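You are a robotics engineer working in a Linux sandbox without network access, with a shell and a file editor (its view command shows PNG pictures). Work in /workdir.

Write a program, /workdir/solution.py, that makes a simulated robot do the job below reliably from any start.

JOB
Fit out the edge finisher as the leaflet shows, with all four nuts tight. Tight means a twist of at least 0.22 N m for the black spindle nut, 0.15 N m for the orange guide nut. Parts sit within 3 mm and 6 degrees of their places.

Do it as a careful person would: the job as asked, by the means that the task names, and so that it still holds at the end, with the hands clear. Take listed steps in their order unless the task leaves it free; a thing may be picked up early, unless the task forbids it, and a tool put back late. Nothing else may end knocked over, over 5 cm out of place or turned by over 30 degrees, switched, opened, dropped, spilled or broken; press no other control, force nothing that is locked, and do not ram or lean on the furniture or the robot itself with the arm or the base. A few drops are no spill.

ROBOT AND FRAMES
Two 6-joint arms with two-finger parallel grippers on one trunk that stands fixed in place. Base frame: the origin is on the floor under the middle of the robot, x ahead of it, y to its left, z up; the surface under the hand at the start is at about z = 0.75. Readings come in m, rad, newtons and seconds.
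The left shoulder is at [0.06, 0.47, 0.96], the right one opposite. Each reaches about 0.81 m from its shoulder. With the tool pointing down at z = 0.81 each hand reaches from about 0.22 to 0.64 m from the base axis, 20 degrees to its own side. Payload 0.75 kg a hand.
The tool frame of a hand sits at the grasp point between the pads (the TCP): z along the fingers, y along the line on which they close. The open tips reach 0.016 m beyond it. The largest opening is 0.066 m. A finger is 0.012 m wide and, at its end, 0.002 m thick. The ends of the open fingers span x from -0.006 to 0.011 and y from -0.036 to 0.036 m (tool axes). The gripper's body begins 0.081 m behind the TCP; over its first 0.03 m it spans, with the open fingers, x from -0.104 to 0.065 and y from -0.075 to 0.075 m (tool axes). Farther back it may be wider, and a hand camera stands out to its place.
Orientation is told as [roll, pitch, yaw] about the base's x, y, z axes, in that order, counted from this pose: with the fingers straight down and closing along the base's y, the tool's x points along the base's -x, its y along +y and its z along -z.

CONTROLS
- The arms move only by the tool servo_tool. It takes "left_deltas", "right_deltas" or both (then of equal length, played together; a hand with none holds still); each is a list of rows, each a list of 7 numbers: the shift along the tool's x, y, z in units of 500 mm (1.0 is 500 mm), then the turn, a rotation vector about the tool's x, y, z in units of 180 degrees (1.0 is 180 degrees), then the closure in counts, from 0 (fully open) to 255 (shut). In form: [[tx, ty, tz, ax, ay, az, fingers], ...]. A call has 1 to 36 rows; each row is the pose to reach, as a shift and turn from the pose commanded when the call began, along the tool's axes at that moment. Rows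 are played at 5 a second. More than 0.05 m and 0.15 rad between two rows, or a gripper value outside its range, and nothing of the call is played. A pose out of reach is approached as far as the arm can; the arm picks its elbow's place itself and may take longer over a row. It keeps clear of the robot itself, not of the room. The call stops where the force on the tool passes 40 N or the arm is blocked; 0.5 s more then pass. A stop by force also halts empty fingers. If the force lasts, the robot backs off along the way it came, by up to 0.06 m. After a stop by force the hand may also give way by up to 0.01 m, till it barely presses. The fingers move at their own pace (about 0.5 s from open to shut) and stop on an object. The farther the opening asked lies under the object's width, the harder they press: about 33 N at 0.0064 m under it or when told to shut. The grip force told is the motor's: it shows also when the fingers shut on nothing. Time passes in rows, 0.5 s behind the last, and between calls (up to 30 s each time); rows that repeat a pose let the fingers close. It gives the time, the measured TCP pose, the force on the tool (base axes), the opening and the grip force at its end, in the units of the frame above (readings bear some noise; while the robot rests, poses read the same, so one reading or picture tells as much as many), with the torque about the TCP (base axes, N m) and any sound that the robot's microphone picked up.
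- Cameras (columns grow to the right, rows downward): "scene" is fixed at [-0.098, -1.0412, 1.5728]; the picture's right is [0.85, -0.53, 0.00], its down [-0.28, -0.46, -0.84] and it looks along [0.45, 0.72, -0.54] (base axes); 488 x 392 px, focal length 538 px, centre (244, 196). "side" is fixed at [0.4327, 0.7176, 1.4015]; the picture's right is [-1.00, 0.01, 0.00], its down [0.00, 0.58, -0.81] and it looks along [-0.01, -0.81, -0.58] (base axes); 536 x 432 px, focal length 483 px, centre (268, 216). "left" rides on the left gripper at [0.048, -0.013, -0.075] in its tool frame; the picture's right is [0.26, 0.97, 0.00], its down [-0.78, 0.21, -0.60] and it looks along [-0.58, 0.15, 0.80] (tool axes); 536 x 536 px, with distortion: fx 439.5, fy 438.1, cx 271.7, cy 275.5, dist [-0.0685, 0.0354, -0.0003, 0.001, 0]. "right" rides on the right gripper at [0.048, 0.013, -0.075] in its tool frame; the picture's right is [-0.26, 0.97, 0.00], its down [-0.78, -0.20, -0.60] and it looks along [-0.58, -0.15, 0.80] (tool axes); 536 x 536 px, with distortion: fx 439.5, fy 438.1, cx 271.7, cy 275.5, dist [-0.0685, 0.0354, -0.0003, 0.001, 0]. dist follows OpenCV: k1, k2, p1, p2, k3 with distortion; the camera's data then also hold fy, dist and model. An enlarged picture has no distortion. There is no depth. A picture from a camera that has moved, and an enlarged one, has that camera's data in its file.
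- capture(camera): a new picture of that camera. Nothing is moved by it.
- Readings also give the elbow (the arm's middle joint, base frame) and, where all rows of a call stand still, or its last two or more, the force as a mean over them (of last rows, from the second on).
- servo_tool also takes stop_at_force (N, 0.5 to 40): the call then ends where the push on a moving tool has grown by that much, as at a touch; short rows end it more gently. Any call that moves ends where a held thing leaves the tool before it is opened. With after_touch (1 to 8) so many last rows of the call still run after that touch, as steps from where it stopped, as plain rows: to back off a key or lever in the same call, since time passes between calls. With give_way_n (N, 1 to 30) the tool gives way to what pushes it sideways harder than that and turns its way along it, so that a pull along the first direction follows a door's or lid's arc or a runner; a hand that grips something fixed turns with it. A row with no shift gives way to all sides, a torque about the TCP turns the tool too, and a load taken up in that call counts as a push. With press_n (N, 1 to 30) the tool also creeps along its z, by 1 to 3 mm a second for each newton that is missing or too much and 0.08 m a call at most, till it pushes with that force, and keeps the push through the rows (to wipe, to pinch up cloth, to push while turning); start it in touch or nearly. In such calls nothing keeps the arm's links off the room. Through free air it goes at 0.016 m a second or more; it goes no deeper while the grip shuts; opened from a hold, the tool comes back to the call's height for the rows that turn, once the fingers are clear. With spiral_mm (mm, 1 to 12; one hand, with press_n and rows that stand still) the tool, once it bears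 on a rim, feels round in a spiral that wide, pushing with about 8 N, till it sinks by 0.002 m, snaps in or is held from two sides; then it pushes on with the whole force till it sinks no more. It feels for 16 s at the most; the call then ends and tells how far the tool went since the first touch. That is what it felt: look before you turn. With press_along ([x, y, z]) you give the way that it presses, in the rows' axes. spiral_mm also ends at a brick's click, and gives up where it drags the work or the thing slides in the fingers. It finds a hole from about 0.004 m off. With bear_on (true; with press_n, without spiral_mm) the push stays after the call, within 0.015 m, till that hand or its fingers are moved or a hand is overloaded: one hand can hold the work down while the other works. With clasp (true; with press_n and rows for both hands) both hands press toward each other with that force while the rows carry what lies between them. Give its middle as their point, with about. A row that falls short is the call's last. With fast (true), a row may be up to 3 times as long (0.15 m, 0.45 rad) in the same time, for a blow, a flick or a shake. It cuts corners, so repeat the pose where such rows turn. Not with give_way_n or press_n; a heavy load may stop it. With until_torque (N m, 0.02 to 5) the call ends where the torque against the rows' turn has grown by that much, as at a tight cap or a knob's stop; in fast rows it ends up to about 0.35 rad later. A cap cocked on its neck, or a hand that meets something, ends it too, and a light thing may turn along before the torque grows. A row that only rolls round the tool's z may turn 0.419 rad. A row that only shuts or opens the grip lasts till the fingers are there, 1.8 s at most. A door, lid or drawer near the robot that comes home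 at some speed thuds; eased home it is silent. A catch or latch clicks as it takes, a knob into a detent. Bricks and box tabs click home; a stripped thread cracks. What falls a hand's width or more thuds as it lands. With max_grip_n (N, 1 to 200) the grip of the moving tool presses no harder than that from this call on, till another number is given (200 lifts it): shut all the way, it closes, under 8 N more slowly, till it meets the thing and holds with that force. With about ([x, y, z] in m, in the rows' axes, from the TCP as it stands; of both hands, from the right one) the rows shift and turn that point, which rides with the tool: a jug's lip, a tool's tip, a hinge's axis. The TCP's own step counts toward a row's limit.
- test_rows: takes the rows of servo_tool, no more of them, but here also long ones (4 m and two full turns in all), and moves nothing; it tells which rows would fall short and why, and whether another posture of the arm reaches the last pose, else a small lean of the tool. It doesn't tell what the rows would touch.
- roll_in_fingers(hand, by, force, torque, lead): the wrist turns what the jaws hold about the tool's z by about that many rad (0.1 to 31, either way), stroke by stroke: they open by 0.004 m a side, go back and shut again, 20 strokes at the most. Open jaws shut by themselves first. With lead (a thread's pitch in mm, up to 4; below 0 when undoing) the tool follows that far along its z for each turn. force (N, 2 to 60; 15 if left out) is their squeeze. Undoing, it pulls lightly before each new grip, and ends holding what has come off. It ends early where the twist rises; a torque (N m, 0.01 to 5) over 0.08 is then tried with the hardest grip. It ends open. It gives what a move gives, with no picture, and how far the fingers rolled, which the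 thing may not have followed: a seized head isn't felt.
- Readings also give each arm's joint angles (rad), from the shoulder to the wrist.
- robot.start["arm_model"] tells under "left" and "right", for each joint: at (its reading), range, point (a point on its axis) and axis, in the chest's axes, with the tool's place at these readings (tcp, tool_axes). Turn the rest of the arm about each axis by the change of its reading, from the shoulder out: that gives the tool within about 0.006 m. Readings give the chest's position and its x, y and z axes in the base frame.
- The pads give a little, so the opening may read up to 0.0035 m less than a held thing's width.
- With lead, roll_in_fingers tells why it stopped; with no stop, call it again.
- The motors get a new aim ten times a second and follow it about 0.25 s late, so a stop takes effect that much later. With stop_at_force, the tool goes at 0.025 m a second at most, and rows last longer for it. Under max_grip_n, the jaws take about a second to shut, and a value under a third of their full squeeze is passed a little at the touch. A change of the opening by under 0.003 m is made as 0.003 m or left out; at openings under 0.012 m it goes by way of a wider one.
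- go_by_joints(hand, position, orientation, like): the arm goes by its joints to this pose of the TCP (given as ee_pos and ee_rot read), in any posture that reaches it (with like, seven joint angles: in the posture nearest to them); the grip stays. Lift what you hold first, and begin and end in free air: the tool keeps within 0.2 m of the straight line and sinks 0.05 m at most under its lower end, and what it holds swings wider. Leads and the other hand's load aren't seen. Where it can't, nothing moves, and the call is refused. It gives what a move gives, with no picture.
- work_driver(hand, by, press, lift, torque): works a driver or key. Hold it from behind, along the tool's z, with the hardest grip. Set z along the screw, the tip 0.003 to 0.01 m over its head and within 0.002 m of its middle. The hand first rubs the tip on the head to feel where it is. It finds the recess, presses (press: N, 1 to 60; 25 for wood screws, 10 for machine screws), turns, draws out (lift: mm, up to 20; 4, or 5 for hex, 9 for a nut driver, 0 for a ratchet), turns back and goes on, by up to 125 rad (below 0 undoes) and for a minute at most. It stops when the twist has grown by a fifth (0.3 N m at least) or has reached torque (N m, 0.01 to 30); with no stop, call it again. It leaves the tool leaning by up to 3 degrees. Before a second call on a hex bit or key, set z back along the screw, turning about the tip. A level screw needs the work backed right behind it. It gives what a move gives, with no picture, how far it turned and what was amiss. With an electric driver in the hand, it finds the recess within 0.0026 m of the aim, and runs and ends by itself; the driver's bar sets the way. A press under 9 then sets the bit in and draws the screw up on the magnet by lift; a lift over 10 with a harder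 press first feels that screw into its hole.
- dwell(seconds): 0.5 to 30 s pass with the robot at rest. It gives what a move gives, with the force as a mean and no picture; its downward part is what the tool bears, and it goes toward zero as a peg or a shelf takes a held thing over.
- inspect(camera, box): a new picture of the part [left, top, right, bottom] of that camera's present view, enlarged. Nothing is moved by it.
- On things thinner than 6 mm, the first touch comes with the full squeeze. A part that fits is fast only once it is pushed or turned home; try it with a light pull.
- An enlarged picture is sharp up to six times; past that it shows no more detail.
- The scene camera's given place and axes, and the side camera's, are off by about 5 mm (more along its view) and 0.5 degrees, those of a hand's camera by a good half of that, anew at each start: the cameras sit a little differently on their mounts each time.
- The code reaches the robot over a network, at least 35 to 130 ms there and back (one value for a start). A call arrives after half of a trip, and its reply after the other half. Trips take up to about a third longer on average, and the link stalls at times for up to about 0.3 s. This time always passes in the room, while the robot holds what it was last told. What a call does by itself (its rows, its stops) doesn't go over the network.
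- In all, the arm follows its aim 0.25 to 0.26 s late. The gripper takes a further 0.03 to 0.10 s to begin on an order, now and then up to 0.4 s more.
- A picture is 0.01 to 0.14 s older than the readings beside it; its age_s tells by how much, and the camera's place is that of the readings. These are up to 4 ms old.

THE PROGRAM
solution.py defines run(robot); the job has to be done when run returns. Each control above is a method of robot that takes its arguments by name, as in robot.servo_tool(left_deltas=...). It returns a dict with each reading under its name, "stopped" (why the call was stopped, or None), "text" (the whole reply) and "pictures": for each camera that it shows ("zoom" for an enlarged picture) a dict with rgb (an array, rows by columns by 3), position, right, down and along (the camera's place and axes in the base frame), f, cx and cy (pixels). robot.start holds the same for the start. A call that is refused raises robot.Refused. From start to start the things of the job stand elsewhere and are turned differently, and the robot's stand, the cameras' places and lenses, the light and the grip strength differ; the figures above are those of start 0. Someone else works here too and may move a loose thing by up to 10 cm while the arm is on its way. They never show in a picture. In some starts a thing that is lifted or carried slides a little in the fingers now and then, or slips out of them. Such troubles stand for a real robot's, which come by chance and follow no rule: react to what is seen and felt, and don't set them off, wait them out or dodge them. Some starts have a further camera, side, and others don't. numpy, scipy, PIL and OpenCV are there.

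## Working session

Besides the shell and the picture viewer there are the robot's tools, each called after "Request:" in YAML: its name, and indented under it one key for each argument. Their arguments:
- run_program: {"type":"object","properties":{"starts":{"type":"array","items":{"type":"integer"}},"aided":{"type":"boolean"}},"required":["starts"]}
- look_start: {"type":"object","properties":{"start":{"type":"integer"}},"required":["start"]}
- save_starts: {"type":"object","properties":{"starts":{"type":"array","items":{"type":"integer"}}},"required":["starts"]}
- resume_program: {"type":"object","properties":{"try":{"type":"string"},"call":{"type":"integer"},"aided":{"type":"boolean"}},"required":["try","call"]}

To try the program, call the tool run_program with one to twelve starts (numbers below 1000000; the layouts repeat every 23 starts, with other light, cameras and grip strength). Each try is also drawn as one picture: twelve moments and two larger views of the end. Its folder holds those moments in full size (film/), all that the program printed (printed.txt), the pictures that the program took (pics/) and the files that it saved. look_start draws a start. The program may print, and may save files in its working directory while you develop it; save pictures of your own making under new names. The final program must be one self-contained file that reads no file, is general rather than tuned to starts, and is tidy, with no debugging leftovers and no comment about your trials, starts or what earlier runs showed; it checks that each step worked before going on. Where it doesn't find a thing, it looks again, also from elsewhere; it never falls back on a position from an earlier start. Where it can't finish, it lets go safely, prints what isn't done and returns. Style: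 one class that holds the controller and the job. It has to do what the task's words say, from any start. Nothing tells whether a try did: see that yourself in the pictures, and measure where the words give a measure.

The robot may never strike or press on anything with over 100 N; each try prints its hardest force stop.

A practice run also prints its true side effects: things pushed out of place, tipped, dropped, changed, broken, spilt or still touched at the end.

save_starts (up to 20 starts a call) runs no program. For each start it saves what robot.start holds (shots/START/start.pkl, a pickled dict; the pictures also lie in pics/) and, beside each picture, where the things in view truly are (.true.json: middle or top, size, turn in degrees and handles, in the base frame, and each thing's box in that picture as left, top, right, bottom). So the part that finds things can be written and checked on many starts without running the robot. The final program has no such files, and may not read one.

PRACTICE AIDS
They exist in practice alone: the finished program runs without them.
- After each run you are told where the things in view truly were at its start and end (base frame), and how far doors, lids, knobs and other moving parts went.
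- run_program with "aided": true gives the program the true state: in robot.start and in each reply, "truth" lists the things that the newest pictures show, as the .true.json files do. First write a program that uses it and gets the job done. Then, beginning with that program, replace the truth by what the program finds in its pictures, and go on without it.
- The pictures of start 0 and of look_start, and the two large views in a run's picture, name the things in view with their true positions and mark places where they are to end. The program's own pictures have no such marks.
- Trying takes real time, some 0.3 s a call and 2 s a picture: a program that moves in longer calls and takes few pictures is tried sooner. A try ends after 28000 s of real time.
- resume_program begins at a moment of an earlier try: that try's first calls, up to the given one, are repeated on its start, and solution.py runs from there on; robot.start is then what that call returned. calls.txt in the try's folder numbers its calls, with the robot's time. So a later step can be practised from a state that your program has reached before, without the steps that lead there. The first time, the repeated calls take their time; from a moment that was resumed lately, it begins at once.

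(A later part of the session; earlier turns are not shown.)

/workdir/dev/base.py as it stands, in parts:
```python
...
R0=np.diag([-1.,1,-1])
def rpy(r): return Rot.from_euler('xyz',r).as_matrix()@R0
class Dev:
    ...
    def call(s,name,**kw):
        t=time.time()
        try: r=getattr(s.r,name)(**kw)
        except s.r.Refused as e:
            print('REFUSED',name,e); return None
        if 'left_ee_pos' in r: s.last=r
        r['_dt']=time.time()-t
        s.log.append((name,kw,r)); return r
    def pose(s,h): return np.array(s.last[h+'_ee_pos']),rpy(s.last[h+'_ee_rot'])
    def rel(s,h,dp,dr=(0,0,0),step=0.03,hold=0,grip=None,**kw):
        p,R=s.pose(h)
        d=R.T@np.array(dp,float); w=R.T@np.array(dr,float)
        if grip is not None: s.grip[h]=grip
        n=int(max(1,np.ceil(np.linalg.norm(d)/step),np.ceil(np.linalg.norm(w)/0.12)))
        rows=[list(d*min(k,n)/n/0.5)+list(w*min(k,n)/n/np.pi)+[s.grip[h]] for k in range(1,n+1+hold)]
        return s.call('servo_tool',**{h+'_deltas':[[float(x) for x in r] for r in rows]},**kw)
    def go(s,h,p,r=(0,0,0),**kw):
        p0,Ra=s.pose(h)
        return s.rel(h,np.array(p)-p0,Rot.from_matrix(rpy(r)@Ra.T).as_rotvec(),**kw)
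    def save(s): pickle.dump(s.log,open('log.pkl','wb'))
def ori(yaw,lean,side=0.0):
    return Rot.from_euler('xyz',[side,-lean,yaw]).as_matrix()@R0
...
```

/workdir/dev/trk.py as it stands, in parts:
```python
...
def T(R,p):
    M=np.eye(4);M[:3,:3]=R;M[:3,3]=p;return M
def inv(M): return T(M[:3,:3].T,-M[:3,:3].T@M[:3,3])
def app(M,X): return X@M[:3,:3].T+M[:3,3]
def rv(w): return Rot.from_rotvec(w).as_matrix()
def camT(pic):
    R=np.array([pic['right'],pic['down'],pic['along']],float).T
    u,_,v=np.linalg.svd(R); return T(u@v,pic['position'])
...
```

View /workdir/v/a.png

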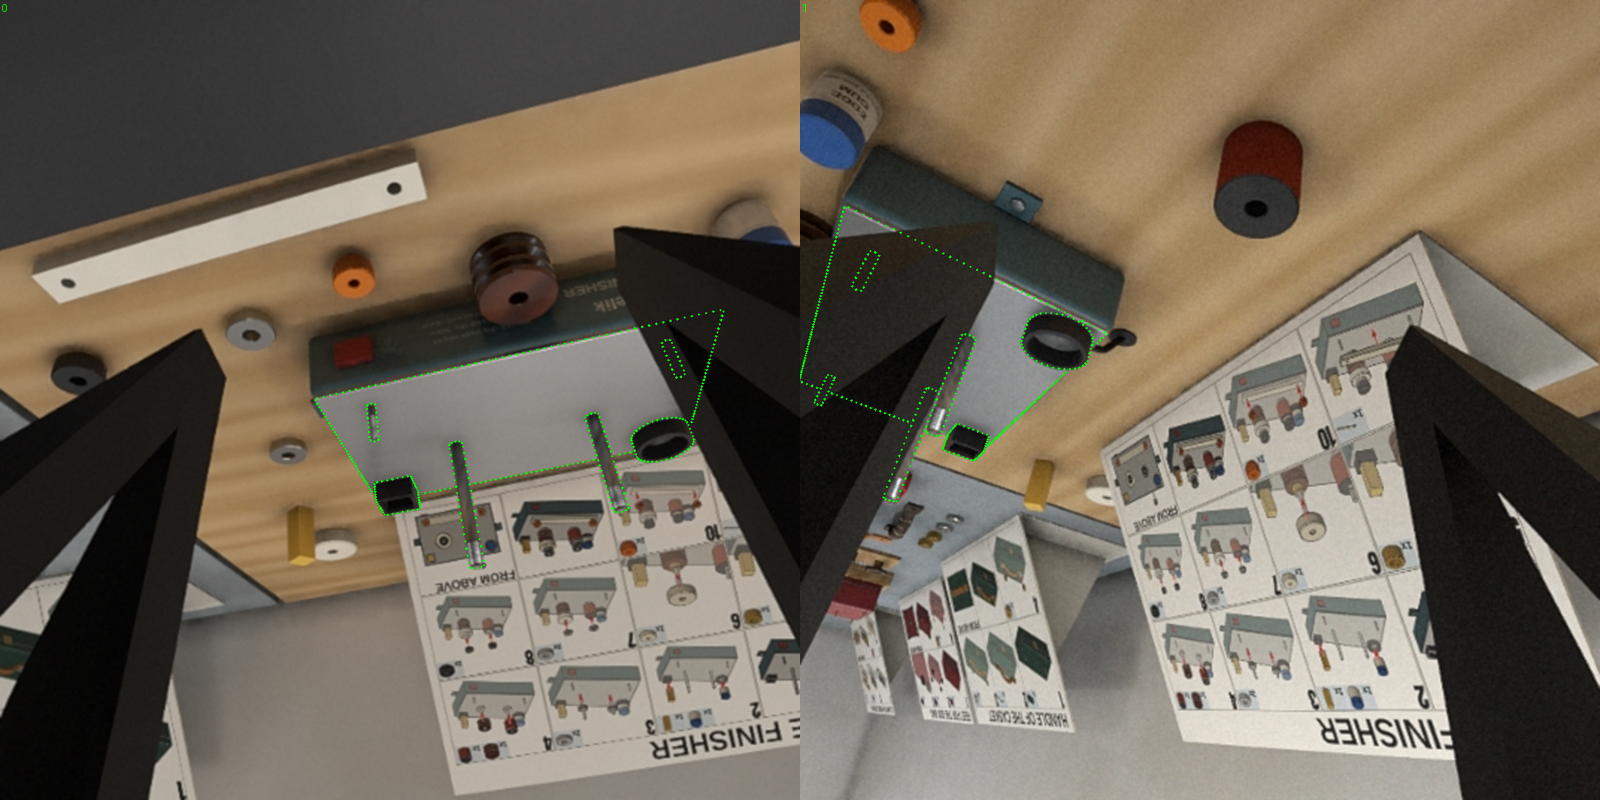

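```bash
cd /workdir; cat > dev/a3.py <<'EOF'
import sys;sys.path.insert(0,'dev')
from trk import *
from base import rpy
from scipy.optimize import least_squares
np.set_printoptions(linewidth=200,suppress=True,precision=2)
D,out=pickle.load(open('dev/a2.pkl','rb'))
log=pickle.load(open('runs/005_start4/log.pkl','rb'));am=log[0][2]['arm_model']
JI=[0,1,3,4,5,6]
def chain(h,q):
    m=am[h];G=T(np.eye(3),[0,0,960]);ax=[];pt=[]
    for i in JI:
        a=np.array(m['axis'][i]);a=a/np.linalg.norm(a);p=np.array(m['point'][i])*1000
        ax.append(G[:3,:3]@a);pt.append(app(G,p));R=rv(a*(q[i]-m['at'][i]));G=G@T(R,p-R@p)
    return np.array(ax),np.array(pt),G@T(np.array(m['tool_axes']).T,np.array(m['tcp'])*1000)
if __name__=='__main__':
  rows=[];prev={}
  for h,r,C0,C,s,info in out:
    q=np.array(r[h+'_joint angles']);ax,pt,E=chain(h,q);pic=r['pictures'][h];Cr=camT(pic);Cr[:3,3]*=1000
    dq=(q-prev.get(h,q))[JI];prev[h]=q
    tip=E[:3,3];g=np.array([0,0,-1.])
    coms=[(pt[1]+pt[2])/2,(pt[2]+pt[3])/2,(pt[3]+pt[4])/2,pt[5]+(tip-pt[5])*.0];ms=[.8,.35,.4,.8];own=[1,2,3,5]
    tau=np.array([sum(m*9.8*np.cross((c-pt[j])/1000,g)@ax[j] for c,m,o in zip(coms,ms,own) if o>=j) for j in range(6)])
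    rows.append(dict(h=h,q=q[JI],ax=ax,pt=pt,Cr=Cr,C=C,dq=dq,tau=tau,H=info['H'],fk=np.linalg.norm(tip-np.array(r[h+'_ee_pos'])*1000),ft=r[h+'_ft_force']))
  print('fk err',max(r['fk'] for r in rows))
  def run(terms,show=False):
    nb=len(terms)*6+6
    def pred(x,r):
        y=x[4+(r['h']=='left')*nb:][:nb];d=np.zeros(6)
        for k,t in enumerate(terms): d=d+y[6+6*k:12+6*k]*t(r)
        G=np.eye(4)
        for a,p,e in zip(r['ax'],r['pt'],d): R=rv(a*e);G=G@T(R,p-R@p)
        return inv(T(rv([0,0,x[3]]),np.array([445,12,801])+x[:3]))@G@r['Cr']@T(rv(y[3:6]),y[:3])
    def err(x):
        E=[]
        for r in rows:
            P=pred(x,r);E.append(np.r_[r['C'][:3,3]-P[:3,3],np.degrees(Rot.from_matrix(r['C'][:3,:3]@P[:3,:3].T).as_rotvec())])
        return np.array(E)
    pr=np.r_[[20,20,2,.05],np.tile(np.r_[[3]*3,[.01]*3,[.05]*(nb-6)],2)]
    x=least_squares(lambda x:np.r_[(err(x)/[.7,.7,.7,.2,.2,.2]).ravel(),x/pr],np.zeros(4+2*nb),max_nfev=6).x
    E=err(x);print('rms',E[:48].std(0),E[48:].std(0))
    if show:
        print(x[:4])
        for k in (0,1):
            y=x[4+k*nb:][:nb];print('mount',y[:3],np.degrees(y[3:6]));print(np.degrees(y[6:]).reshape(-1,6))
    return E
  one=lambda r:1;tau=lambda r:r['tau'];bl=lambda r:np.tanh(r['dq']/.01);sg=lambda r:np.tanh(r['tau']/.03)
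  run([one],1);run([one,tau]);run([one,bl]);E=run([one,tau,bl],1);E=run([one,tau,bl,sg],1);E=run([one,tau,bl,sg,lambda r:np.sin(r['q']),lambda r:np.cos(r['q'])],1)
EOF
time python3 dev/a3.py
```

```text
Traceback (most recent call last):
  File "/workdir/dev/a3.py", line 18, in <module>
    q=np.array(r[h+'_joint angles']);ax,pt,E=chain(h,q);pic=r['pictures'][h];Cr=camT(pic);Cr[:3,3]*=1000
               ~^^^^^^^^^^^^^^^^^^^
KeyError: 'right_joint angles'

real	0m1.740s
user	0m1.438s
sys	0m0.338s
```

```bash
cd /workdir; python3 - <<'EOF'
import pickle
log=pickle.load(open('runs/005_start4/log.pkl','rb'))
for n,kw,r in log[3:5]: print(n,list(r),r['text'][:300])
EOF
python3 - <<'EOF'
s=open('/workdir/dev/a3.py').read()
s=s.replace("for h,r,C0,C,s,info in out:\n    q=","last=None;RD=[]\n  for n,kw,r in log:\n    if 'left_ee_pos' in r:last=r\n    if n=='capture':RD.append({**last,**r})\n  for (h,_,C0,C,s,info),r in zip(out,RD):\n    q=")
open('/workdir/dev/a3.py','w').write(s)
EOF
time python3 dev/a3.py
```

```text
servo_tool ['stopped', 'text', 'time_s', 'left_ee_pos', 'left_ee_rot', 'left_ft_force', 'left_torque', 'left_grip_width', 'left_grasp_force', 'left_joint angles', 'left_elbow', 'right_ee_pos', 'right_ee_rot', 'right_ft_force', 'right_torque', 'right_grip_width', 'right_grasp_force', 'right_joint angles', 'right_elbow', "right joints allow a turn about the tool's z of", 'chest position', 'chest axes', 'truth', 'pictures', '_dt'] time_s: 9.0
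left_ee_pos: [0.2494, 0.4484, 0.9998]
left_ee_rot: [-0.014, 0.007, 0.002]
left_ft_force: [3.9, -1.6, 0.6]
left_torque: [0.02, -0.16, -0.01]
left_grip_width: 0.066
left_grasp_force: 0.1
left_joint angles: [0.098, -0.545, 0.0, 2.276, 0.016, 1.417, 0.096]
left_elbow: [-0.0438, 0.4801, 1.246
capture ['stopped', 'text', 'taken', 'truth', 'pictures', '_dt'] taken
fk err 1.1140183768005203
rms [0.33 0.63 0.71 0.08 0.08 0.07] [0.67 0.46 1.97 0.16 0.19 0.07]
[-2.85  0.06 -1.83  0.01]
mount [-0.26 -1.68 -1.93] [-0.13 -0.14 -0.3 ]
[[ 1.04  0.26  0.14 -1.64 -0.95 -3.52]]
mount [ 0.26 -0.57 -1.54] [ 0.2   0.04 -0.03]
[[-0.78  0.1  -0.27  0.64  1.9  -1.27]]
rms [0.34 0.64 0.71 0.08 0.08 0.07] [0.61 0.42 1.85 0.13 0.17 0.06]
rms [0.33 0.63 0.71 0.08 0.08 0.07] [0.67 0.45 1.97 0.14 0.19 0.06]
rms [0.34 0.63 0.71 0.08 0.08 0.07] [0.65 0.4  1.83 0.13 0.17 0.06]
[-3.43  0.59 -2.32  0.01]
mount [-0.21 -1.84 -1.83] [-0.12 -0.15 -0.31]
[[ 1.11  0.25  0.03 -1.63 -1.01 -3.5 ]
 [-0.    0.    0.04 -0.11  0.1  -0.  ]
 [-0.   -0.02 -0.02  0.01  0.    0.03]]
mount [ 0.36 -1.58 -0.69] [ 0.05  0.   -0.01]
[[-0.76 -0.35 -4.31  0.63  2.09 -1.18]
 [-0.    0.05  1.11  0.99  0.31  0.  ]
 [-0.    0.03  0.06 -0.    0.05 -0.04]]
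rms [0.33 0.62 0.71 0.09 0.08 0.07] [0.66 0.4  1.83 0.13 0.17 0.06]
[-3.43  0.6  -2.32  0.01]
mount [-0.21 -1.84 -1.83] [-0.12 -0.15 -0.31]
[[ 1.11  0.13  0.02 -1.63 -1.01 -3.5 ]
 [ 0.    0.    0.04 -0.18  0.02  0.  ]
 [-0.   -0.02 -0.02  0.01  0.    0.03]
 [ 0.    0.13  0.02  0.01  0.01 -0.  ]]
mount [ 0.37 -1.58 -0.69] [ 0.05  0.   -0.01]
[[-0.76 -0.18 -2.22  0.64  2.09 -1.18]
 [ 0.    0.05  1.15  1.06  0.15  0.  ]
 [-0.    0.03  0.06 -0.01  0.05 -0.04]
 [ 0.   -0.18 -2.22 -0.02  0.02  0.  ]]
rms [0.34 0.47 0.71 0.09 0.07 0.06] [0.53 0.46 1.54 0.13 0.15 0.07]
[-2.35  0.23 -2.82  0.01]
mount [-0.78 -1.44 -2.55] [-0.11 -0.15 -0.26]
[[ 1.21  0.85 -0.56 -1.37 -1.28 -3.6 ]
 [-0.   -0.26  0.29  0.97  0.61 -0.  ]
 [ 0.01 -0.01 -0.02  0.   -0.01  0.01]
 [-0.    0.85 -0.56  0.01 -0.01  0.  ]
 [-0.32  1.48  0.24  0.86  0.22 -0.02]
 [ 0.07  0.   -0.17 -0.28 -0.48 -0.05]]
mount [ 0.78 -2.07 -0.2 ] [ 0.06  0.02 -0.01]
[[-1.05 -0.06 -2.78  0.49  0.54 -1.21]
 [ 0.    0.15  1.79  0.8  -1.73  0.  ]
 [ 0.01  0.02  0.04 -0.01  0.04 -0.04]
 [ 0.   -0.06 -2.78 -0.04  0.04 -0.  ]
 [ 0.08 -0.41 -1.65 -0.28  1.68 -0.14]
 [ 0.32 -0.5  -0.73  0.16  0.81  0.  ]]
real	0m55.983s
user	0m58.368s
sys	0m0.425s
```

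```bash
cd /workdir; sed -i 's/^  run(\[one\],1);run.*/  E=run([one],0)\n  for r,e in list(zip(rows,E))[::2]: print(r["h"][0],e,r["q"],np.sign(r["dq"]).astype(int),"%.1f"%r["fk"],"%.1f"%np.sqrt(np.trace(np.linalg.inv(r["H"])[:3,:3])))/' dev/a3.py; python3 dev/a3.py
```

```text
fk err 1.1140183768005203
rms [0.33 0.63 0.71 0.08 0.08 0.07] [0.67 0.46 1.97 0.16 0.19 0.07]
r [ 0.47 -0.06 -0.48 -0.02  0.02  0.01] [ 1.29 -0.01  1.94 -0.32  1.1   1.1 ] [0 0 0 0 0 0] 0.5 0.8
r [ 0.12  0.18  0.69 -0.07  0.13 -0.01] [ 0.86  0.8   0.62 -0.08  1.78 -0.07] [ 1  1 -1 -1  1  1] 0.3 0.4
r [-0.18  0.26  0.04 -0.04  0.03 -0.02] [ 1.35  0.03  1.69 -0.17  1.31  1.31] [-1 -1  1  1 -1 -1] 0.3 0.9
r [ 0.07  1.01  0.54 -0.   -0.05  0.07] [ 0.3   0.36  1.49  0.38  1.13 -1.25] [1 0 1 1 0 1] 0.3 0.6
r [ 0.45  0.05  0.84 -0.12  0.09 -0.02] [ 0.8   0.81  0.71 -0.04  1.72 -0.32] [ 1  1 -1 -1  1  1] 0.6 0.2
r [-0.01  0.61 -0.01  0.01  0.01  0.09] [ 0.42  0.56  1.07  0.23  1.45 -1.11] [-1  1 -1  1 -1 -1] 0.5 0.6
r [-0.39 -0.23 -0.39  0.04 -0.07 -0.02] [0.99 0.57 1.05 0.11 1.49 1.14] [ 1  1 -1  1  1  1] 0.9 0.5
r [ 0.27  0.14  0.43 -0.05  0.03 -0.  ] [ 0.72  0.21  1.63 -0.04  1.19 -0.38] [ 1 -1  1  0 -1  1] 0.6 0.5
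r [-0.02 -0.45  0.15 -0.    0.08  0.01] [1.12 0.39 1.18 0.02 1.43 1.1 ] [ 1  1 -1  1  1  1] 0.9 0.6
r [-0.2  -0.43  1.33  0.1   0.14 -0.02] [ 1.5   0.07  1.89 -0.5   1.15  1.66] [ 1 -1  1 -1  1  1] 0.5 1.1
r [ 0.03  0.1   0.29  0.01  0.03 -0.01] [ 0.54  0.31  1.32  0.12  1.54 -0.72] [-1  1 -1  1  1 -1] 0.3 0.5
r [-0.22 -0.1  -0.46  0.   -0.09  0.04] [ 1.14  0.02  1.9  -0.26  1.07  0.85] [-1 -1  1  1  1 -1] 0.5 0.7
r [ 0.    0.87 -0.71  0.1  -0.03  0.07] [ 0.43  0.47  1.27  0.2   1.2  -1.1 ] [-1  1 -1  1  1 -1] 0.6 0.6
r [-0.36  0.43 -0.48 -0.01 -0.03 -0.03] [ 1.18  0.25  1.5  -0.1   1.41  1.26] [-1 -1  1  1 -1 -1] 0.4 1.0
r [ 0.49 -1.19  0.27  0.24 -0.01  0.06] [0.66 0.41 1.28 0.21 1.57 0.44] [-1 -1  1  1  1 -1] 0.5 1.4
r [-0.2   0.38 -0.36 -0.04 -0.12 -0.02] [ 0.99 -0.11  2.08 -0.15  0.97  0.52] [-1  0  1 -1 -1 -1] 0.4 0.6
r [-0.34 -1.34 -0.83  0.22 -0.1   0.04] [1.04 0.14 1.55 0.01 1.36 1.14] [ 1  1 -1  1  1  1] 0.1 1.1
r [ 0.04 -0.6   0.16  0.   -0.03  0.01] [ 0.82  0.38  1.5   0.1   1.03 -0.3 ] [ 1  1  1 -1 -1  1] 0.5 0.3
r [-0.05 -0.26 -0.75  0.06 -0.04  0.05] [ 1.07  0.22  1.58 -0.09  1.21  0.89] [ 1  1 -1 -1  1  1] 0.2 0.6
r [ 0.48 -0.08  0.09  0.    0.06  0.04] [ 0.7   1.06  0.26  0.04  1.75 -1.02] [-1  1 -1  0  1 -1] 1.1 0.4
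r [ 0.94 -0.1   0.28 -0.03  0.1  -0.04] [0.73 0.9  0.64 0.16 1.78 1.01] [ 1 -1  1  1  1  1] 0.1 1.0
r [-0.26  0.05  0.02 -0.07  0.1  -0.05] [ 1.17  0.5   1.2  -0.18  1.41  1.  ] [ 1 -1  1 -1 -1  1] 0.3 0.5
r [-0.14 -0.66 -0.09  0.14  0.01  0.03] [ 1.03  0.16  1.59 -0.07  1.32  1.06] [-1  1 -1  1  1 -1] 0.3 0.9
r [-0.12  0.52 -0.18  0.    0.03 -0.06] [ 1.13  0.63  0.92 -0.08  1.66  1.18] [-1  0  1  0 -1 -1] 0.4 0.6
l [ 0.1   0.34 -1.14 -0.15  0.07 -0.  ] [ 0.69  0.53  1.07  0.03  1.46 -0.67] [0 0 0 0 0 0] 0.9 0.4
l [-1.68 -0.57 -1.22  0.3  -0.36 -0.04] [ 0.84  0.29  1.51 -0.06  1.25  0.84] [ 1  1 -1 -1  1  1] 0.6 1.7
l [-0.05 -0.05 -0.73  0.09 -0.    0.06] [ 0.73  0.82  0.69  0.13  1.66 -0.17] [-1  1 -1  1  1 -1] 0.9 0.3
l [ 0.4   0.44  1.56 -0.03  0.05 -0.03] [ 1.03  0.28  1.47 -0.09  1.42  0.74] [ 0 -1  1  0  0  0] 0.5 0.9
l [-0.59  0.67 -1.08 -0.08 -0.06 -0.07] [ 0.74  0.03  1.85 -0.01  0.96 -0.01] [-1 -1  1  1 -1 -1] 0.5 0.8
l [ 1.71  0.49 -2.31  0.03  0.57 -0.14] [ 0.14  0.22  1.56  0.41  1.31 -1.39] [-1  1  1  1 -1 -1] 0.1 0.7
l [-0.23 -0.72 -1.86  0.2   0.3  -0.09] [-0.02  0.02  1.84  0.44  1.15 -1.35] [-1  1 -1  1  1 -1] 0.3 1.2
l [-0.42  0.13 -1.17 -0.04 -0.17 -0.08] [ 0.96  0.02  1.95 -0.18  0.97  0.8 ] [ 1  1 -1 -1  1  1] 0.1 0.8
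l [-0.43 -0.61  0.73  0.26  0.02 -0.06] [ 1.    0.41  1.46 -0.05  1.27  1.18] [ 1  1 -1  1  1  1] 0.7 0.5
l [ 0.76  0.18 -3.35 -0.15  0.25  0.01] [ 0.51  0.7   0.74  0.1   1.66 -0.83] [-1 -1 -1  1  1  1] 0.9 0.8
l [-0.15 -0.25 -0.69 -0.   -0.05  0.01] [ 0.74  0.56  1.07 -0.08  1.49 -0.24] [-1  1 -1  1  1 -1] 1.0 0.4
l [ 0.48 -0.69  0.87  0.09  0.04  0.03] [ 1.28  0.1   1.79 -0.28  1.19  1.52] [ 0 -1  1  0  0  1] 0.4 1.0
l [-0.52  0.32 -0.7  -0.07 -0.15 -0.06] [ 0.83  0.18  1.61 -0.11  1.11 -0.  ] [-1  1 -1  1 -1 -1] 0.7 0.5
l [ 0.57 -1.28  4.09  0.04  0.27  0.18] [ 1.56  0.22  1.59 -0.41  1.35  1.88] [ 1  1 -1 -1 -1  1] 0.4 1.0
l [ 1.31  0.24 -2.85 -0.08  0.41 -0.06] [ 0.31  0.38  1.33  0.34  1.36 -1.17] [-1 -1  1  1 -1 -1] 0.4 0.5
l [ 0.31 -0.09 -1.14 -0.14  0.1   0.05] [ 0.71  0.84  0.69 -0.04  1.84 -0.71] [ 0  1 -1  0  1  0] 0.6 0.3
l [-0.66  0.46 -1.07  0.02 -0.07 -0.09] [ 0.63 -0.03  1.93  0.08  0.88 -0.26] [-1 -1  1  1 -1  1] 0.1 0.8
l [ 1.38 -0.65  4.68 -0.03  0.35  0.14] [ 1.63  0.09  1.68 -0.39  1.48  1.79] [ 1 -1  1 -1  1  1] 0.4 1.6
l [ 0.08 -0.45 -0.94 -0.01 -0.04  0.03] [ 0.69  0.72  0.81 -0.08  1.78 -0.36] [-1  1 -1 -1  1 -1] 0.4 0.4
l [ 0.67 -0.67  3.92 -0.02  0.2   0.17] [ 1.57  0.48  1.16 -0.4   1.57  1.68] [ 1  1 -1  0  1  0] 0.2 1.1
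l [-0.07 -0.42  0.02  0.31 -0.05 -0.06] [0.77 0.5  1.24 0.1  1.51 0.64] [-1  1  1  1 -1 -1] 0.3 0.6
l [-0.26 -0.35 -2.32 -0.1   0.03 -0.08] [ 0.51  0.33  1.42 -0.03  1.21 -0.81] [ 1 -1  1 -1 -1  1] 0.7 0.7
l [-0.28  0.08  3.96 -0.13  0.21  0.01] [ 1.49  0.33  1.51 -0.39  1.32  1.55] [ 1 -1  1 -1 -1  1] 0.4 0.9
l [-0.52  0.11 -0.52  0.23  0.06 -0.04] [ 0.41 -0.09  1.93  0.3   1.09 -0.56] [ 1  1  0  1 -1 -1] 0.4 0.7
```

```bash
cd /workdir; cat > dev/a4.py <<'EOF'
import sys;sys.path.insert(0,'dev')
from a3 import *
last=None;RD=[]
for n,kw,r in log:
    if 'left_ee_pos' in r:last=r
    if n=='capture':RD.append({**last,**r})
rows=[];prev={}
for (h,_,C0,C,s,info),r in zip(out,RD):
    q=np.array(r[h+'_joint angles']);ax,pt,E=chain(h,q);pic=r['pictures'][h];Cr=camT(pic);Cr[:3,3]*=1000
    dq=(q-prev.get(h,q))[JI];prev[h]=q;g=np.array([0,0,-1.])
    coms=[(pt[1]+pt[2])/2,(pt[2]+pt[3])/2,(pt[3]+pt[4])/2,pt[5]];ms=[.8,.35,.4,.8];own=[1,2,3,5]
    tau=np.array([sum(m*9.8*np.cross((c-pt[j])/1000,g)@ax[j] for c,m,o in zip(coms,ms,own) if o>=j) for j in range(6)])
    rows.append(dict(h=h,q=q[JI],ax=ax,pt=pt,Cr=Cr,C=C,dq=dq,tau=tau,H=info['H']))
def twists(r,terms):
    L=[];S=[]
    rot=lambda a,p:np.r_[np.cross(p,a),a]
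    tr=lambda a:np.r_[a,0,0,0]
    for t,s in terms.items():
        if t=='base': l=[rot(a,r['pt'][0]) for a in np.eye(3)[:2]]
        if t=='shift': l=[tr(a) for a in np.eye(3)]
        if t=='off': l=[rot(a,p) for a,p in zip(r['ax'],r['pt'])]
        if t=='tau': l=[rot(a,p)*k for a,p,k in zip(r['ax'],r['pt'],r['tau'])][1:5]
        if t=='bl': l=[rot(a,p)*np.tanh(k/.01) for a,p,k in zip(r['ax'],r['pt'],r['dq'])]
        if t=='gain': l=[rot(a,p)*k for a,p,k in zip(r['ax'],r['pt'],r['q']-[.8,.4,1.3,0,1.4,0])]
        if t=='len': l=[tr((r['pt'][b]-r['pt'][a])/300) for a,b in((1,2),(2,4))]
        if t=='mt': l=[tr(a) for a in r['Cr'][:3,:3].T]
        if t=='mr': l=[rot(a,r['Cr'][:3,3]) for a in r['Cr'][:3,:3].T]
        L+=l;S+=[s]*len(l)
    return np.array(L),np.array(S)
def run(terms,show=0):
    n=len(twists(rows[0],terms)[1]);S=np.r_[[20,20,.5,.05],np.tile(twists(rows[0],terms)[1],2)];x=np.zeros(len(S))
    for it in range(4):
        A=np.diag(1/S**2);b=-x/S**2;E=[];chi=[]
        for r in rows:
            o=4+n*(r['h']=='left');L,_=twists(r,terms);G=np.eye(4)
            w=L*x[o:o+n,None]
            for v in w: G=G@T(rv(v[3:]),v[:3]+np.cross(v[3:],v[:3])/2)
            M=T(rv([0,0,x[3]]),np.array([445,12,800])+x[:3]);P=G@r['Cr'];Dl=inv(P)@M@r['C'];e=np.r_[Dl[:3,3],Rot.from_matrix(Dl[:3,:3]).as_rotvec()]
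            J=np.zeros((len(S),6));J[o:o+n]=L;J[:3,:3]=-np.eye(3);J[3]=-np.r_[np.cross(M[:3,3],[0,0,1]),0,0,1]
            J=np.hstack([(J[:,:3]+np.cross(J[:,3:],P[:3,3]))@P[:3,:3],J[:,3:]@P[:3,:3]]).T
            W=np.linalg.inv(np.linalg.inv(r['H'])+np.diag([.15**2]*3+[.0004**2]*3));A+=J.T@W@J;b+=J.T@W@e
            E.append(np.r_[P[:3,:3]@e[:3],np.degrees(P[:3,:3]@e[3:]),P[:3,:3]@(e[:3]+np.cross(e[3:],[0,0,200]))]);chi.append(e@W@e)
        x+=np.linalg.solve(A,b)
    E=np.array(E);print(list(terms)[3:],'chi %.1f'%np.mean(chi),E[:48].std(0),E[48:].std(0))
    if show:
        print(x[:4])
        for k in(0,1):
            y=x[4+n*k:][:n];i=0;s=''
            for t in terms:
                m=len(twists(rows[0],{t:1})[1]);s+=f' {t}{y[i:i+m]*(57.3 if terms[t]<.5 else 1)}';i+=m
            print(s)
b=dict(off=.04,mt=3,mr=.006)
run(b);b['base']=.01;run(b,1);b['shift']=3;run(b,1)
for k,v in dict(tau=.003,bl=.003,gain=.01,len=2).items(): run({**b,k:v},1)
EOF
python3 dev/a4.py
```

```text
[] chi 21.2 [0.38 0.65 0.72 0.08 0.08 0.06 0.27 0.48 0.55] [0.66 0.63 2.02 0.18 0.21 0.07 0.31 0.3  1.42]
['base'] chi 7.3 [0.37 0.67 0.66 0.09 0.08 0.07 0.26 0.48 0.48] [0.52 0.33 0.76 0.07 0.11 0.03 0.34 0.22 0.58]
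[-3.22  0.44 -0.33  0.01]
 off[ 1.05  0.19  0.05 -1.53 -0.84 -3.52] mt[-0.46 -1.39 -2.15] mr[-0.08 -0.05 -0.23] base[-0.18 -0.1 ]
 off[-0.57 -0.54 -0.29  0.28  2.12 -0.91] mt[ 0.59 -0.61 -3.25] mr[-0.26 -0.03  0.12] base[0.25 0.95]
['base', 'shift'] chi 7.2 [0.34 0.64 0.66 0.08 0.08 0.07 0.24 0.46 0.48] [0.5  0.3  0.76 0.07 0.11 0.03 0.31 0.22 0.58]
[-2.75  0.27 -0.01  0.01]
 off[ 0.96  0.17  0.05 -1.53 -0.82 -3.58] mt[-0.62 -1.4  -2.11] mr[-0.09 -0.05 -0.22] base[-0.19 -0.08] shift[-0.17  0.5   0.32]
 off[-0.61 -0.54 -0.3   0.27  2.14 -1.  ] mt[ 0.74 -0.55 -3.17] mr[-0.26 -0.01  0.1 ] base[0.23 0.94] shift[ 0.23 -0.51  0.17]
['base', 'shift', 'tau'] chi 7.0 [0.32 0.62 0.65 0.08 0.08 0.07 0.23 0.46 0.47] [0.45 0.32 0.76 0.07 0.11 0.03 0.29 0.24 0.57]
[-2.89  0.58  0.02  0.01]
 off[ 0.98  0.03 -0.38 -1.49 -0.8  -3.63] mt[-0.71 -1.12 -2.37] mr[-0.08 -0.05 -0.22] base[-0.23 -0.05] shift[-0.18  0.81 -0.27] tau[ 0.01  0.12 -0.11 -0.01]
 off[-0.64 -0.75 -0.03  0.27  2.14 -1.  ] mt[ 0.64 -0.54 -3.56] mr[-0.26  0.03  0.09] base[0.21 0.95] shift[ 0.25 -0.83 -0.38] tau[ 0.02 -0.05 -0.01 -0.01]
['base', 'shift', 'bl'] chi 6.9 [0.33 0.63 0.65 0.08 0.08 0.07 0.24 0.46 0.47] [0.5  0.31 0.76 0.07 0.11 0.03 0.31 0.22 0.57]
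[-2.7   0.25 -0.01  0.01]
 off[ 0.96  0.15  0.06 -1.53 -0.83 -3.62] mt[-0.62 -1.4  -2.1 ] mr[-0.1  -0.07 -0.19] base[-0.21 -0.07] shift[-0.17  0.54  0.34] bl[ 0.   -0.01 -0.02  0.   -0.01  0.01]
 off[-0.61 -0.53 -0.32  0.27  2.15 -1.  ] mt[ 0.75 -0.52 -3.17] mr[-0.26 -0.    0.1 ] base[0.22 0.94] shift[ 0.23 -0.54  0.08] bl[-0.   -0.01 -0.01 -0.    0.   -0.01]
['base', 'shift', 'gain'] chi 6.4 [0.32 0.6  0.65 0.08 0.08 0.06 0.24 0.42 0.47] [0.44 0.32 0.75 0.07 0.11 0.03 0.28 0.23 0.57]
[-2.97  0.35  0.03  0.01]
 off[ 0.99  0.07  0.1  -1.53 -0.86 -3.61] mt[-0.77 -0.85 -3.1 ] mr[-0.1  -0.08 -0.21] base[-0.25 -0.02] shift[-0.17  0.64 -0.69] gain[-0.08 -0.09 -0.12  0.15 -0.09 -0.01]
 off[-0.61 -0.58 -0.27  0.28  2.14 -1.01] mt[ 0.64 -0.52 -3.61] mr[-0.26  0.03  0.09] base[0.22 0.96] shift[ 0.24 -0.65 -0.27] gain[-0.04  0.11  0.05  0.02  0.07 -0.02]
['base', 'shift', 'len'] chi 6.6 [0.32 0.63 0.67 0.08 0.08 0.07 0.23 0.45 0.49] [0.46 0.31 0.76 0.07 0.11 0.03 0.28 0.24 0.57]
[-3.42 -0.5   0.02  0.01]
 off[ 0.94  0.2   0.04 -1.53 -0.83 -3.59] mt[-0.82 -0.84 -3.29] mr[-0.09 -0.07 -0.21] base[-0.17 -0.09] shift[-0.15  1.21 -0.57] len[-0.5  -1.03]
 off[-0.56 -0.54 -0.32  0.28  2.14 -0.99] mt[ 0.7  -0.67 -3.32] mr[-0.26  0.01  0.1 ] base[0.23 0.96] shift[ 0.22 -1.2  -0.17] len[ 0.35 -0.53]
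```

```bash
cd /workdir; cat >> dev/base.py <<'EOF'
JI=[0,1,3,4,5,6]
def T(R,p):
    M=np.eye(4);M[:3,:3]=R;M[:3,3]=p;return M
def inv(M): return T(M[:3,:3].T,-M[:3,:3].T@M[:3,3])
def rv(w): return Rot.from_rotvec(w).as_matrix()
def lg(R): return Rot.from_matrix(R).as_rotvec()
def fk(m,q):
    G=T(np.eye(3),[0,0,.96]);ax=[];pt=[]
    for i,x in zip(JI,q):
        a=np.array(m['axis'][i]);a=a/np.linalg.norm(a);p=np.array(m['point'][i])
        ax.append(G[:3,:3]@a);pt.append(G[:3,:3]@p+G[:3,3]);R=rv(a*(x-m['at'][i]));G=G@T(R,p-R@p)
    E=G@T(Rot.from_matrix(np.array(m['tool_axes']).T).as_matrix(),np.array(m['tcp']));ax=np.array(ax)
    return E,np.vstack([np.cross(ax,E[:3,3]-np.array(pt)).T,ax.T])
def ik(m,E,q):
    for _ in range(20):
        F,J=fk(m,q);e=np.r_[E[:3,3]-F[:3,3],lg(E[:3,:3]@F[:3,:3].T)];q=q+np.clip(np.linalg.solve(J.T@J+1e-7*np.eye(6),J.T@e),-.3,.3)
        if abs(e).max()<1e-6:break
    return q
def cmd(s,h,Es,**kw):
    rows=[]
    for E in Es:
        D=inv(s.C[h])@E;rows.append([float(x) for x in np.r_[D[:3,3]/.5,lg(D[:3,:3])/np.pi]]+[s.grip[h]])
    r=s.call('servo_tool',**{h+'_deltas':rows},**kw);s.C[h]=Es[-1];r['cmd']=Es[-1];return r
Dev.cmd=cmd;Dev.C={}
def home(s,h,p,R):
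    r=s.call('go_by_joints',hand=h,position=list(p),orientation=[float(x) for x in Rot.from_matrix(R@R0).as_euler('xyz')]);s.C[h]=T(R,p);r['cmd']=s.C[h];return r
Dev.home=home
EOF
cat > dev/e4.py <<'EOF'
def run(robot):
    d=Dev(robot); rng=np.random.default_rng(1);am=robot.start['arm_model']
    d.go('left',[0.25,0.45,1.0]); h='right'
    for p,R in (([0.44,-0.04,0.93],ori(0.8,0.2)),([0.33,-0.25,0.86],ori(0.,0.))):
        r=d.home(h,p,R);print(r['text'][:50])
        q=ik(am[h],d.C[h],np.array(r[h+'_joint angles'])[JI]);sg=np.ones(6)
        for k in range(60):
            sg*=np.where(rng.random(6)<.3,-1,1)
            q=q+sg*rng.choice([0,.001,.003,.008,.02],6)*[1,.6,.8,1.5,1.5,1.5]
            d.cmd(h,[fk(am[h],q)[0]]*(1 if k%3 else 3))
            if k%10==0: d.call('dwell',seconds=2.0)
    d.home('right',[0.3,-0.3,1.0],ori(0,0))
    for h in('left','right'):
      for g in (0,60,120,180,255,0):
        d.rel(h,[0,0,0],grip=g,hold=2);d.call('capture',camera=h)
    d.save()
EOF
cat dev/base.py dev/e4.py > solution.py
```

```text
(no output)
```

Request:
run_program:
  starts: [4]
  aided: true

```text
start 4: the program ran to its end; ended at 167 s after 160 calls; force stops 0; side effects: none; picture: runs/006_start4/film.png
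truly, at the start (base frame, m): steel collar middle [0.292, 0.232, 0.754], turned 123.0 degrees; sanding drum middle [0.537, 0.274, 0.771], turned -158.0 degrees; steel collar middle [0.222, 0.315, 0.754], turned -121.0 degrees; steel collar middle [0.339, -0.15, 0.754], turned -97.0 degrees; grooved burnisher middle [0.336, 0.019, 0.766], turned 171.0 degrees; brass spacer middle [0.415, -0.317, 0.756], turned -12.0 degrees; felt buff middle [0.698, -0.209, 0.759], turned -83.0 degrees; steel collar middle [0.494, -0.183, 0.754], turned -91.0 degrees; strap guide middle [0.256, -0.13, 0.756], turned 92.0 degrees; beeswax stick middle [0.617, -0.217, 0.777], turned -55.0 degrees; little gum jar middle [0.344, 0.161, 0.77], turned 165.0 degrees; black spindle nut middle [0.327, 0.358, 0.758], turned 0.0 degrees; orange guide nut middle [0.355, 0.227, 0.758], turned -11.0 degrees; black spindle nut middle [0.336, -0.271, 0.758], turned 46.0 degrees; orange guide nut middle [0.309, -0.072, 0.758], turned 13.0 degrees; leaflet middle [0.736, 0.085, 0.883], turned -89.0 degrees
truly, at the end (base frame, m): steel collar middle [0.292, 0.232, 0.754], turned 123.0 degrees; sanding drum middle [0.537, 0.274, 0.771], turned -158.0 degrees; steel collar middle [0.222, 0.315, 0.754], turned -121.0 degrees; steel collar middle [0.339, -0.15, 0.754], turned -97.0 degrees; grooved burnisher middle [0.336, 0.019, 0.766], turned 171.0 degrees; brass spacer middle [0.415, -0.317, 0.756], turned -12.0 degrees; felt buff middle [0.698, -0.209, 0.759], turned -83.0 degrees; steel collar middle [0.494, -0.183, 0.754], turned -91.0 degrees; strap guide middle [0.256, -0.13, 0.756], turned 92.0 degrees; beeswax stick middle [0.617, -0.217, 0.777], turned -55.0 degrees; little gum jar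 middle [0.344, 0.161, 0.77], turned 165.0 degrees; black spindle nut middle [0.327, 0.358, 0.758], turned 0.0 degrees; orange guide nut middle [0.355, 0.227, 0.758], turned -11.0 degrees; black spindle nut middle [0.336, -0.271, 0.758], turned 46.0 degrees; orange guide nut middle [0.309, -0.072, 0.758], turned 13.0 degrees; scrap tray middle [0.395, -0.433, 0.763], turned -90.0 degrees
time_s: 4.5
left_ee_pos: [0.2496, 0.448, 0.9998]
l
time_s: 77.4
left_ee_pos: [0.2475, 0.4481, 1.0005]
```

```bash
cd /workdir; cat > dev/a5.py <<'EOF'
import sys,glob;sys.path.insert(0,'dev')
from base import *
np.set_printoptions(linewidth=200,suppress=True,precision=1)
log=pickle.load(open(sorted(glob.glob('runs/*'))[-1]+'/log.pkl','rb'));m=log[0][2]['arm_model']['right'];h='right'
D=[]
for n,kw,r in log:
    if 'cmd' in r or n=='dwell':
        q0=np.array(r[h+'_joint angles'])[JI];q=ik(m,T(rpy(r[h+'_ee_rot']),r[h+'_ee_pos']),q0)
        if 'cmd' in r:qc=ik(m,r['cmd'],q0)
        tau=fk(m,q)[1].T@np.r_[r[h+'_ft_force'],r[h+'_torque']]
        D.append((qc,q,tau,n,len(kw.get('right_deltas',[]))))
for k in range(1,32): print(D[k][3][:2],D[k][4],'dc',(D[k][0]-D[k-1][0])*1e3,'dq',(D[k][1]-D[k-1][1])*1e3,'e',(D[k][0]-D[k][1])*1e3)
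for a,b in((0,66),(67,133)):
  e=np.array([d[0]-d[1] for d in D[a:b]]);t=np.array([d[2] for d in D[a:b]])
  for j in range(6):
    c=np.polyfit(e[:,j],t[:,j],1);print(j,'k %.1f off %.3f res %.3f'%(c[0],c[1],np.std(t[:,j]-np.polyval(c,e[:,j]))),np.percentile(e[:,j]*1e3,[0,10,50,90,100]))
EOF
python3 dev/a5.py
```

```text
se 3 dc [ 1.  12.  -0.8  4.5 12.   4.5] dq [ -0.6  16.5 -17.9   0.8  10.4  -1.8] e [-0.3 -2.5 -8.8  1.3  5.6  2.9]
dw 0 dc [0. 0. 0. 0. 0. 0.] dq [ 0.3 -0.6  2.1  0.1  0.4  0.3] e [ -0.6  -1.9 -10.9   1.3   5.1   2.6]
se 1 dc [ -0.    1.8 -16.   -0.    1.5   4.5] dq [ -0.    5.7 -12.7  -0.7   7.   10. ] e [ -0.6  -5.9 -14.2   1.9  -0.3  -2.8]
se 1 dc [  8.  -12.    0.  -12.    1.5   4.5] dq [ 2.9  0.2 -5.2 -1.1  3.1  0.2] e [  4.5 -18.1  -9.   -8.9  -1.9   1.5]
se 3 dc [ -3.    4.8  -0.8 -12.  -12.   30. ] dq [  0.2  -0.1  -1.8 -16.6 -10.8  26.5] e [  1.3 -13.2  -8.   -4.3  -3.1   5. ]
se 1 dc [  1.    1.8 -16.    1.5  -1.5  30. ] dq [-0.3 -0.8 -7.6  0.7 -2.6 22. ] e [  2.6 -10.6 -16.3  -3.5  -2.   13. ]
se 1 dc [  8.    4.8 -16.    0.   -4.5  30. ] dq [  3.4   1.4 -17.5   0.5  -4.2  33.1] e [  7.2  -7.2 -14.9  -4.   -2.3   9.9]
se 3 dc [ -8.   -0.6 -16.   -0.  -30.   12. ] dq [ -0.7   0.1 -13.3  -1.9 -31.2  16.6] e [ -0.1  -7.9 -17.5  -2.1  -1.1   5.3]
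se 1 dc [-20.  -12.   16.    0.    0.    4.5] dq [-17.5   0.6  -4.1  -2.3   7.9   4. ] e [ -2.6 -20.5   2.5   0.2  -8.9   5.7]
se 1 dc [-20.  -12.    2.4 -30.   -0.   12. ] dq [-18.3   0.6   0.5 -27.5  -2.7  14.2] e [ -4.3 -33.2   4.4  -2.3  -6.3   3.5]
se 3 dc [ 3.  -0.   0.  -1.5 12.   1.5] dq [ 0.  -1.2 18.9 -5.4 -2.5  8.4] e [ -1.3 -31.9 -14.5   1.6   8.2  -3.4]
se 1 dc [  8.   -0.   -0.8  12.  -12.    1.5] dq [  4.7  -0.7   1.7  12.2 -10.3  -0.2] e [  2.  -31.2 -17.    1.4   6.5  -1.6]
dw 0 dc [0. 0. 0. 0. 0. 0.] dq [ 1.  -0.1 -0.9  0.   1.  -0.1] e [  1.1 -31.2 -16.1   1.4   5.5  -1.5]
se 1 dc [  1.    0.6 -16.    4.5 -30.   -0. ] dq [  0.3  -0.6 -15.6  10.  -21.1  -4. ] e [  1.8 -30.  -16.4  -4.1  -3.3   2.5]
se 3 dc [-0.  -4.8  6.4 -0.  -0.   1.5] dq [ 0.8 -0.6  3.4 -2.3 -9.6  3.5] e [  1.  -34.2 -13.4  -1.8   6.2   0.5]
se 1 dc [ 3.  -0.6  0.8 -4.5  4.5  1.5] dq [ 1.5  0.7 -5.1 -5.6 14.5  2.3] e [  2.5 -35.5  -7.5  -0.7  -3.8  -0.4]
se 1 dc [  0.  12. -16. -12.   0.  12.] dq [  1.1  -0.4  -0.4 -10.9  -9.5  10.5] e [  1.4 -23.2 -23.2  -1.8   5.7   1.1]
se 3 dc [-0.   1.8 -2.4 -1.5  1.5 -0. ] dq [-1.   0.8 -4.4  3.1  1.  -2.3] e [  2.4 -22.2 -21.2  -6.4   6.2   3.4]
se 1 dc [-0.  12.   2.4 -4.5 12.   1.5] dq [ 1.  -1.8 -7.  -7.2 13.3  1.1] e [  1.4  -8.4 -11.8  -3.6   4.9   3.8]
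se 1 dc [  0.  -12.    2.4   1.5  30.  -30. ] dq [ -0.4   0.3  -0.    0.5  29.9 -27.7] e [  1.8 -20.6  -9.3  -2.7   5.1   1.5]
se 3 dc [-20.   -0.6   0.   30.   12.  -12. ] dq [-15.6   0.9   3.8  24.4   7.5 -10.9] e [ -2.6 -22.2 -13.2   2.9   9.5   0.4]
se 1 dc [-0.  -1.8  2.4 30.  12.   1.5] dq [-0.6  0.2  0.4 30.1 19.8  3.6] e [ -2.  -24.1 -11.2   2.8   1.7  -1.7]
se 1 dc [ -3.  -12.   -0.8   1.5  -1.5  30. ] dq [-0.5 -0.7 -4.4  2.3  2.7 27. ] e [ -4.5 -35.5  -7.5   2.1  -2.5   1.3]
dw 0 dc [0. 0. 0. 0. 0. 0.] dq [-0.8 -0.8  1.   1.2 -3.5  0.8] e [ -3.7 -34.7  -8.5   0.9   1.    0.6]
se 3 dc [  0.   -1.8  -2.4   1.5 -30.   -4.5] dq [ -0.5  -0.4   0.5   2.9 -31.3  -0.8] e [ -3.2 -36.1 -11.4  -0.5   2.2  -3.1]
se 1 dc [  1.  12.   0.  12.  -0. -12.] dq [ 0.8 -1.6  4.5  2.5 -0.1 -3.7] e [ -3.  -22.4 -15.9   9.    2.3 -11.4]
se 1 dc [ -3.    4.8  -0.   -4.5 -30.  -12. ] dq [ -0.2   2.3  -5.6  -0.4 -23.2 -16.9] e [ -5.8 -19.9 -10.3   4.9  -4.5  -6.5]
se 3 dc [20.  -0.   6.4 -4.5 12.   0. ] dq [11.1 -1.5 14.7  0.2 -0.9 -3.3] e [  3.2 -18.4 -18.6   0.3   8.4  -3.2]
se 1 dc [  8.    1.8  -0.8   4.5 -30.   30. ] dq [  8.3   0.4  -0.3   3.2 -16.4  26.2] e [  2.9 -17.  -19.1   1.6  -5.1   0.5]
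se 1 dc [-0.  -0.  -6.4  1.5 -0.  -0. ] dq [  0.9  -1.   -3.7   1.3 -12.    0.3] e [  2.  -16.1 -21.8   1.7   6.9   0.3]
se 3 dc [  3.   -4.8   0.  -12.    4.5   0. ] dq [ 1.6  0.  -0.1 -4.4  0.  -1.7] e [  3.4 -20.9 -21.8  -5.9  11.4   2. ]
0 k -21.3 off -0.044 res 0.275 [-5.8 -3.1  1.2  3.2  7.2]
1 k -13.7 off 0.237 res 1.040 [-53.4 -44.4 -25.8  -9.5   2. ]
2 k -31.4 off 0.097 res 1.759 [-25.9 -20.6 -12.6   1.9   4.4]
3 k -4.5 off -0.019 res 0.083 [-8.9 -4.2  0.   3.8 10. ]
4 k -74.9 off 0.241 res 1.281 [-12.   -5.6   1.5   9.4  12.2]
5 k -1.1 off 0.000 res 0.025 [-11.4  -4.1   0.3   5.1  13. ]
0 k -24.8 off -0.018 res 0.196 [-8.4 -4.6 -1.   3.3  5.3]
1 k -19.9 off -0.221 res 0.527 [-40.1 -35.  -26.1  -4.1   1.7]
2 k -179.8 off -0.617 res 0.797 [-12.8 -10.2   1.1   5.2   8.3]
3 k -11.5 off -0.000 res 0.104 [-9.1 -6.3  0.4  3.6  8.4]
4 k -47.8 off -0.472 res 0.700 [-12.2  -8.3  -2.3   2.1   5.6]
5 k -0.9 off 0.002 res 0.036 [-9.2 -6.3  0.4  4.3 11.1]
```

```bash
cd /workdir; cat > dev/e5.py <<'EOF'
def run(robot):
    d=Dev(robot); h='right';f=open('o.txt','w')
    np.set_printoptions(linewidth=200,suppress=True,precision=1)
    d.go('left',[0.25,0.45,1.0])
    p0=np.array([0.44,-0.04,0.93]);R=ori(0.8,0.2)
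    d.home(h,p0,R);c=np.zeros(3)
    def show(t):
        p,Q=d.pose(h);print(t,'c',c,'m',(p-p0)*1e3,lg(Q@R.T)*1e3,np.array(d.last[h+'_ft_force']),d.last['time_s'],file=f)
    show('home')
    def step(v,n=1,hold=0):
        for _ in range(n):
            c[:]+=v;d.cmd(h,[T(R,p0+c/1e3)]*(1+hold));show('h%d'%hold)
    step([0,0,0],4);step([0,0,0],2,4)
    step([0,0,-2],8);step([0,0,0],2);step([0,0,2],8);step([0,0,0],2,4)
    step([1,1,0],6);step([-1,-1,0],6);step([1,-1,0],4);step([-1,1,0],4)
    step([0,0,-2],6,4);step([0,0,2],6,4)
    d.save()
EOF
cat dev/base.py dev/e5.py > solution.py
```

```text
(no output)
```

Request:
run_program:
  starts: [4]
  aided: true

```text
start 4: the program ran to its end; ended at 62 s after 60 calls; force stops 0; side effects: none; picture: runs/007_start4/film.png
truly, at the start (base frame, m): steel collar middle [0.292, 0.232, 0.754], turned 123.0 degrees; sanding drum middle [0.537, 0.274, 0.771], turned -158.0 degrees; steel collar middle [0.222, 0.315, 0.754], turned -121.0 degrees; steel collar middle [0.339, -0.15, 0.754], turned -97.0 degrees; grooved burnisher middle [0.336, 0.019, 0.766], turned 171.0 degrees; brass spacer middle [0.415, -0.317, 0.756], turned -12.0 degrees; felt buff middle [0.698, -0.209, 0.759], turned -83.0 degrees; steel collar middle [0.494, -0.183, 0.754], turned -91.0 degrees; strap guide middle [0.256, -0.13, 0.756], turned 92.0 degrees; beeswax stick middle [0.617, -0.217, 0.777], turned -55.0 degrees; little gum jar middle [0.344, 0.161, 0.77], turned 165.0 degrees; black spindle nut middle [0.327, 0.358, 0.758], turned 0.0 degrees; orange guide nut middle [0.355, 0.227, 0.758], turned -11.0 degrees; black spindle nut middle [0.336, -0.271, 0.758], turned 46.0 degrees; orange guide nut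 middle [0.309, -0.072, 0.758], turned 13.0 degrees; leaflet middle [0.736, 0.085, 0.883], turned -89.0 degrees
truly, at the end (base frame, m): steel collar middle [0.292, 0.232, 0.754], turned 123.0 degrees; sanding drum middle [0.537, 0.274, 0.771], turned -158.0 degrees; steel collar middle [0.222, 0.315, 0.754], turned -121.0 degrees; steel collar middle [0.339, -0.15, 0.754], turned -97.0 degrees; grooved burnisher middle [0.336, 0.019, 0.766], turned 171.0 degrees; brass spacer middle [0.415, -0.317, 0.756], turned -12.0 degrees; felt buff middle [0.698, -0.209, 0.759], turned -83.0 degrees; steel collar middle [0.494, -0.183, 0.754], turned -91.0 degrees; strap guide middle [0.256, -0.13, 0.756], turned 92.0 degrees; beeswax stick middle [0.617, -0.217, 0.777], turned -55.0 degrees; little gum jar middle [0.344, 0.161, 0.77], turned 165.0 degrees; black spindle nut middle [0.327, 0.358, 0.758], turned 0.0 degrees; orange guide nut middle [0.355, 0.227, 0.758], turned -11.0 degrees; black spindle nut middle [0.336, -0.271, 0.758], turned 46.0 degrees; orange guide nut middle [0.309, -0.072, 0.758], turned 13.0 degrees; care tray middle [0.396, 0.5, 0.764], turned -90.0 degrees
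```

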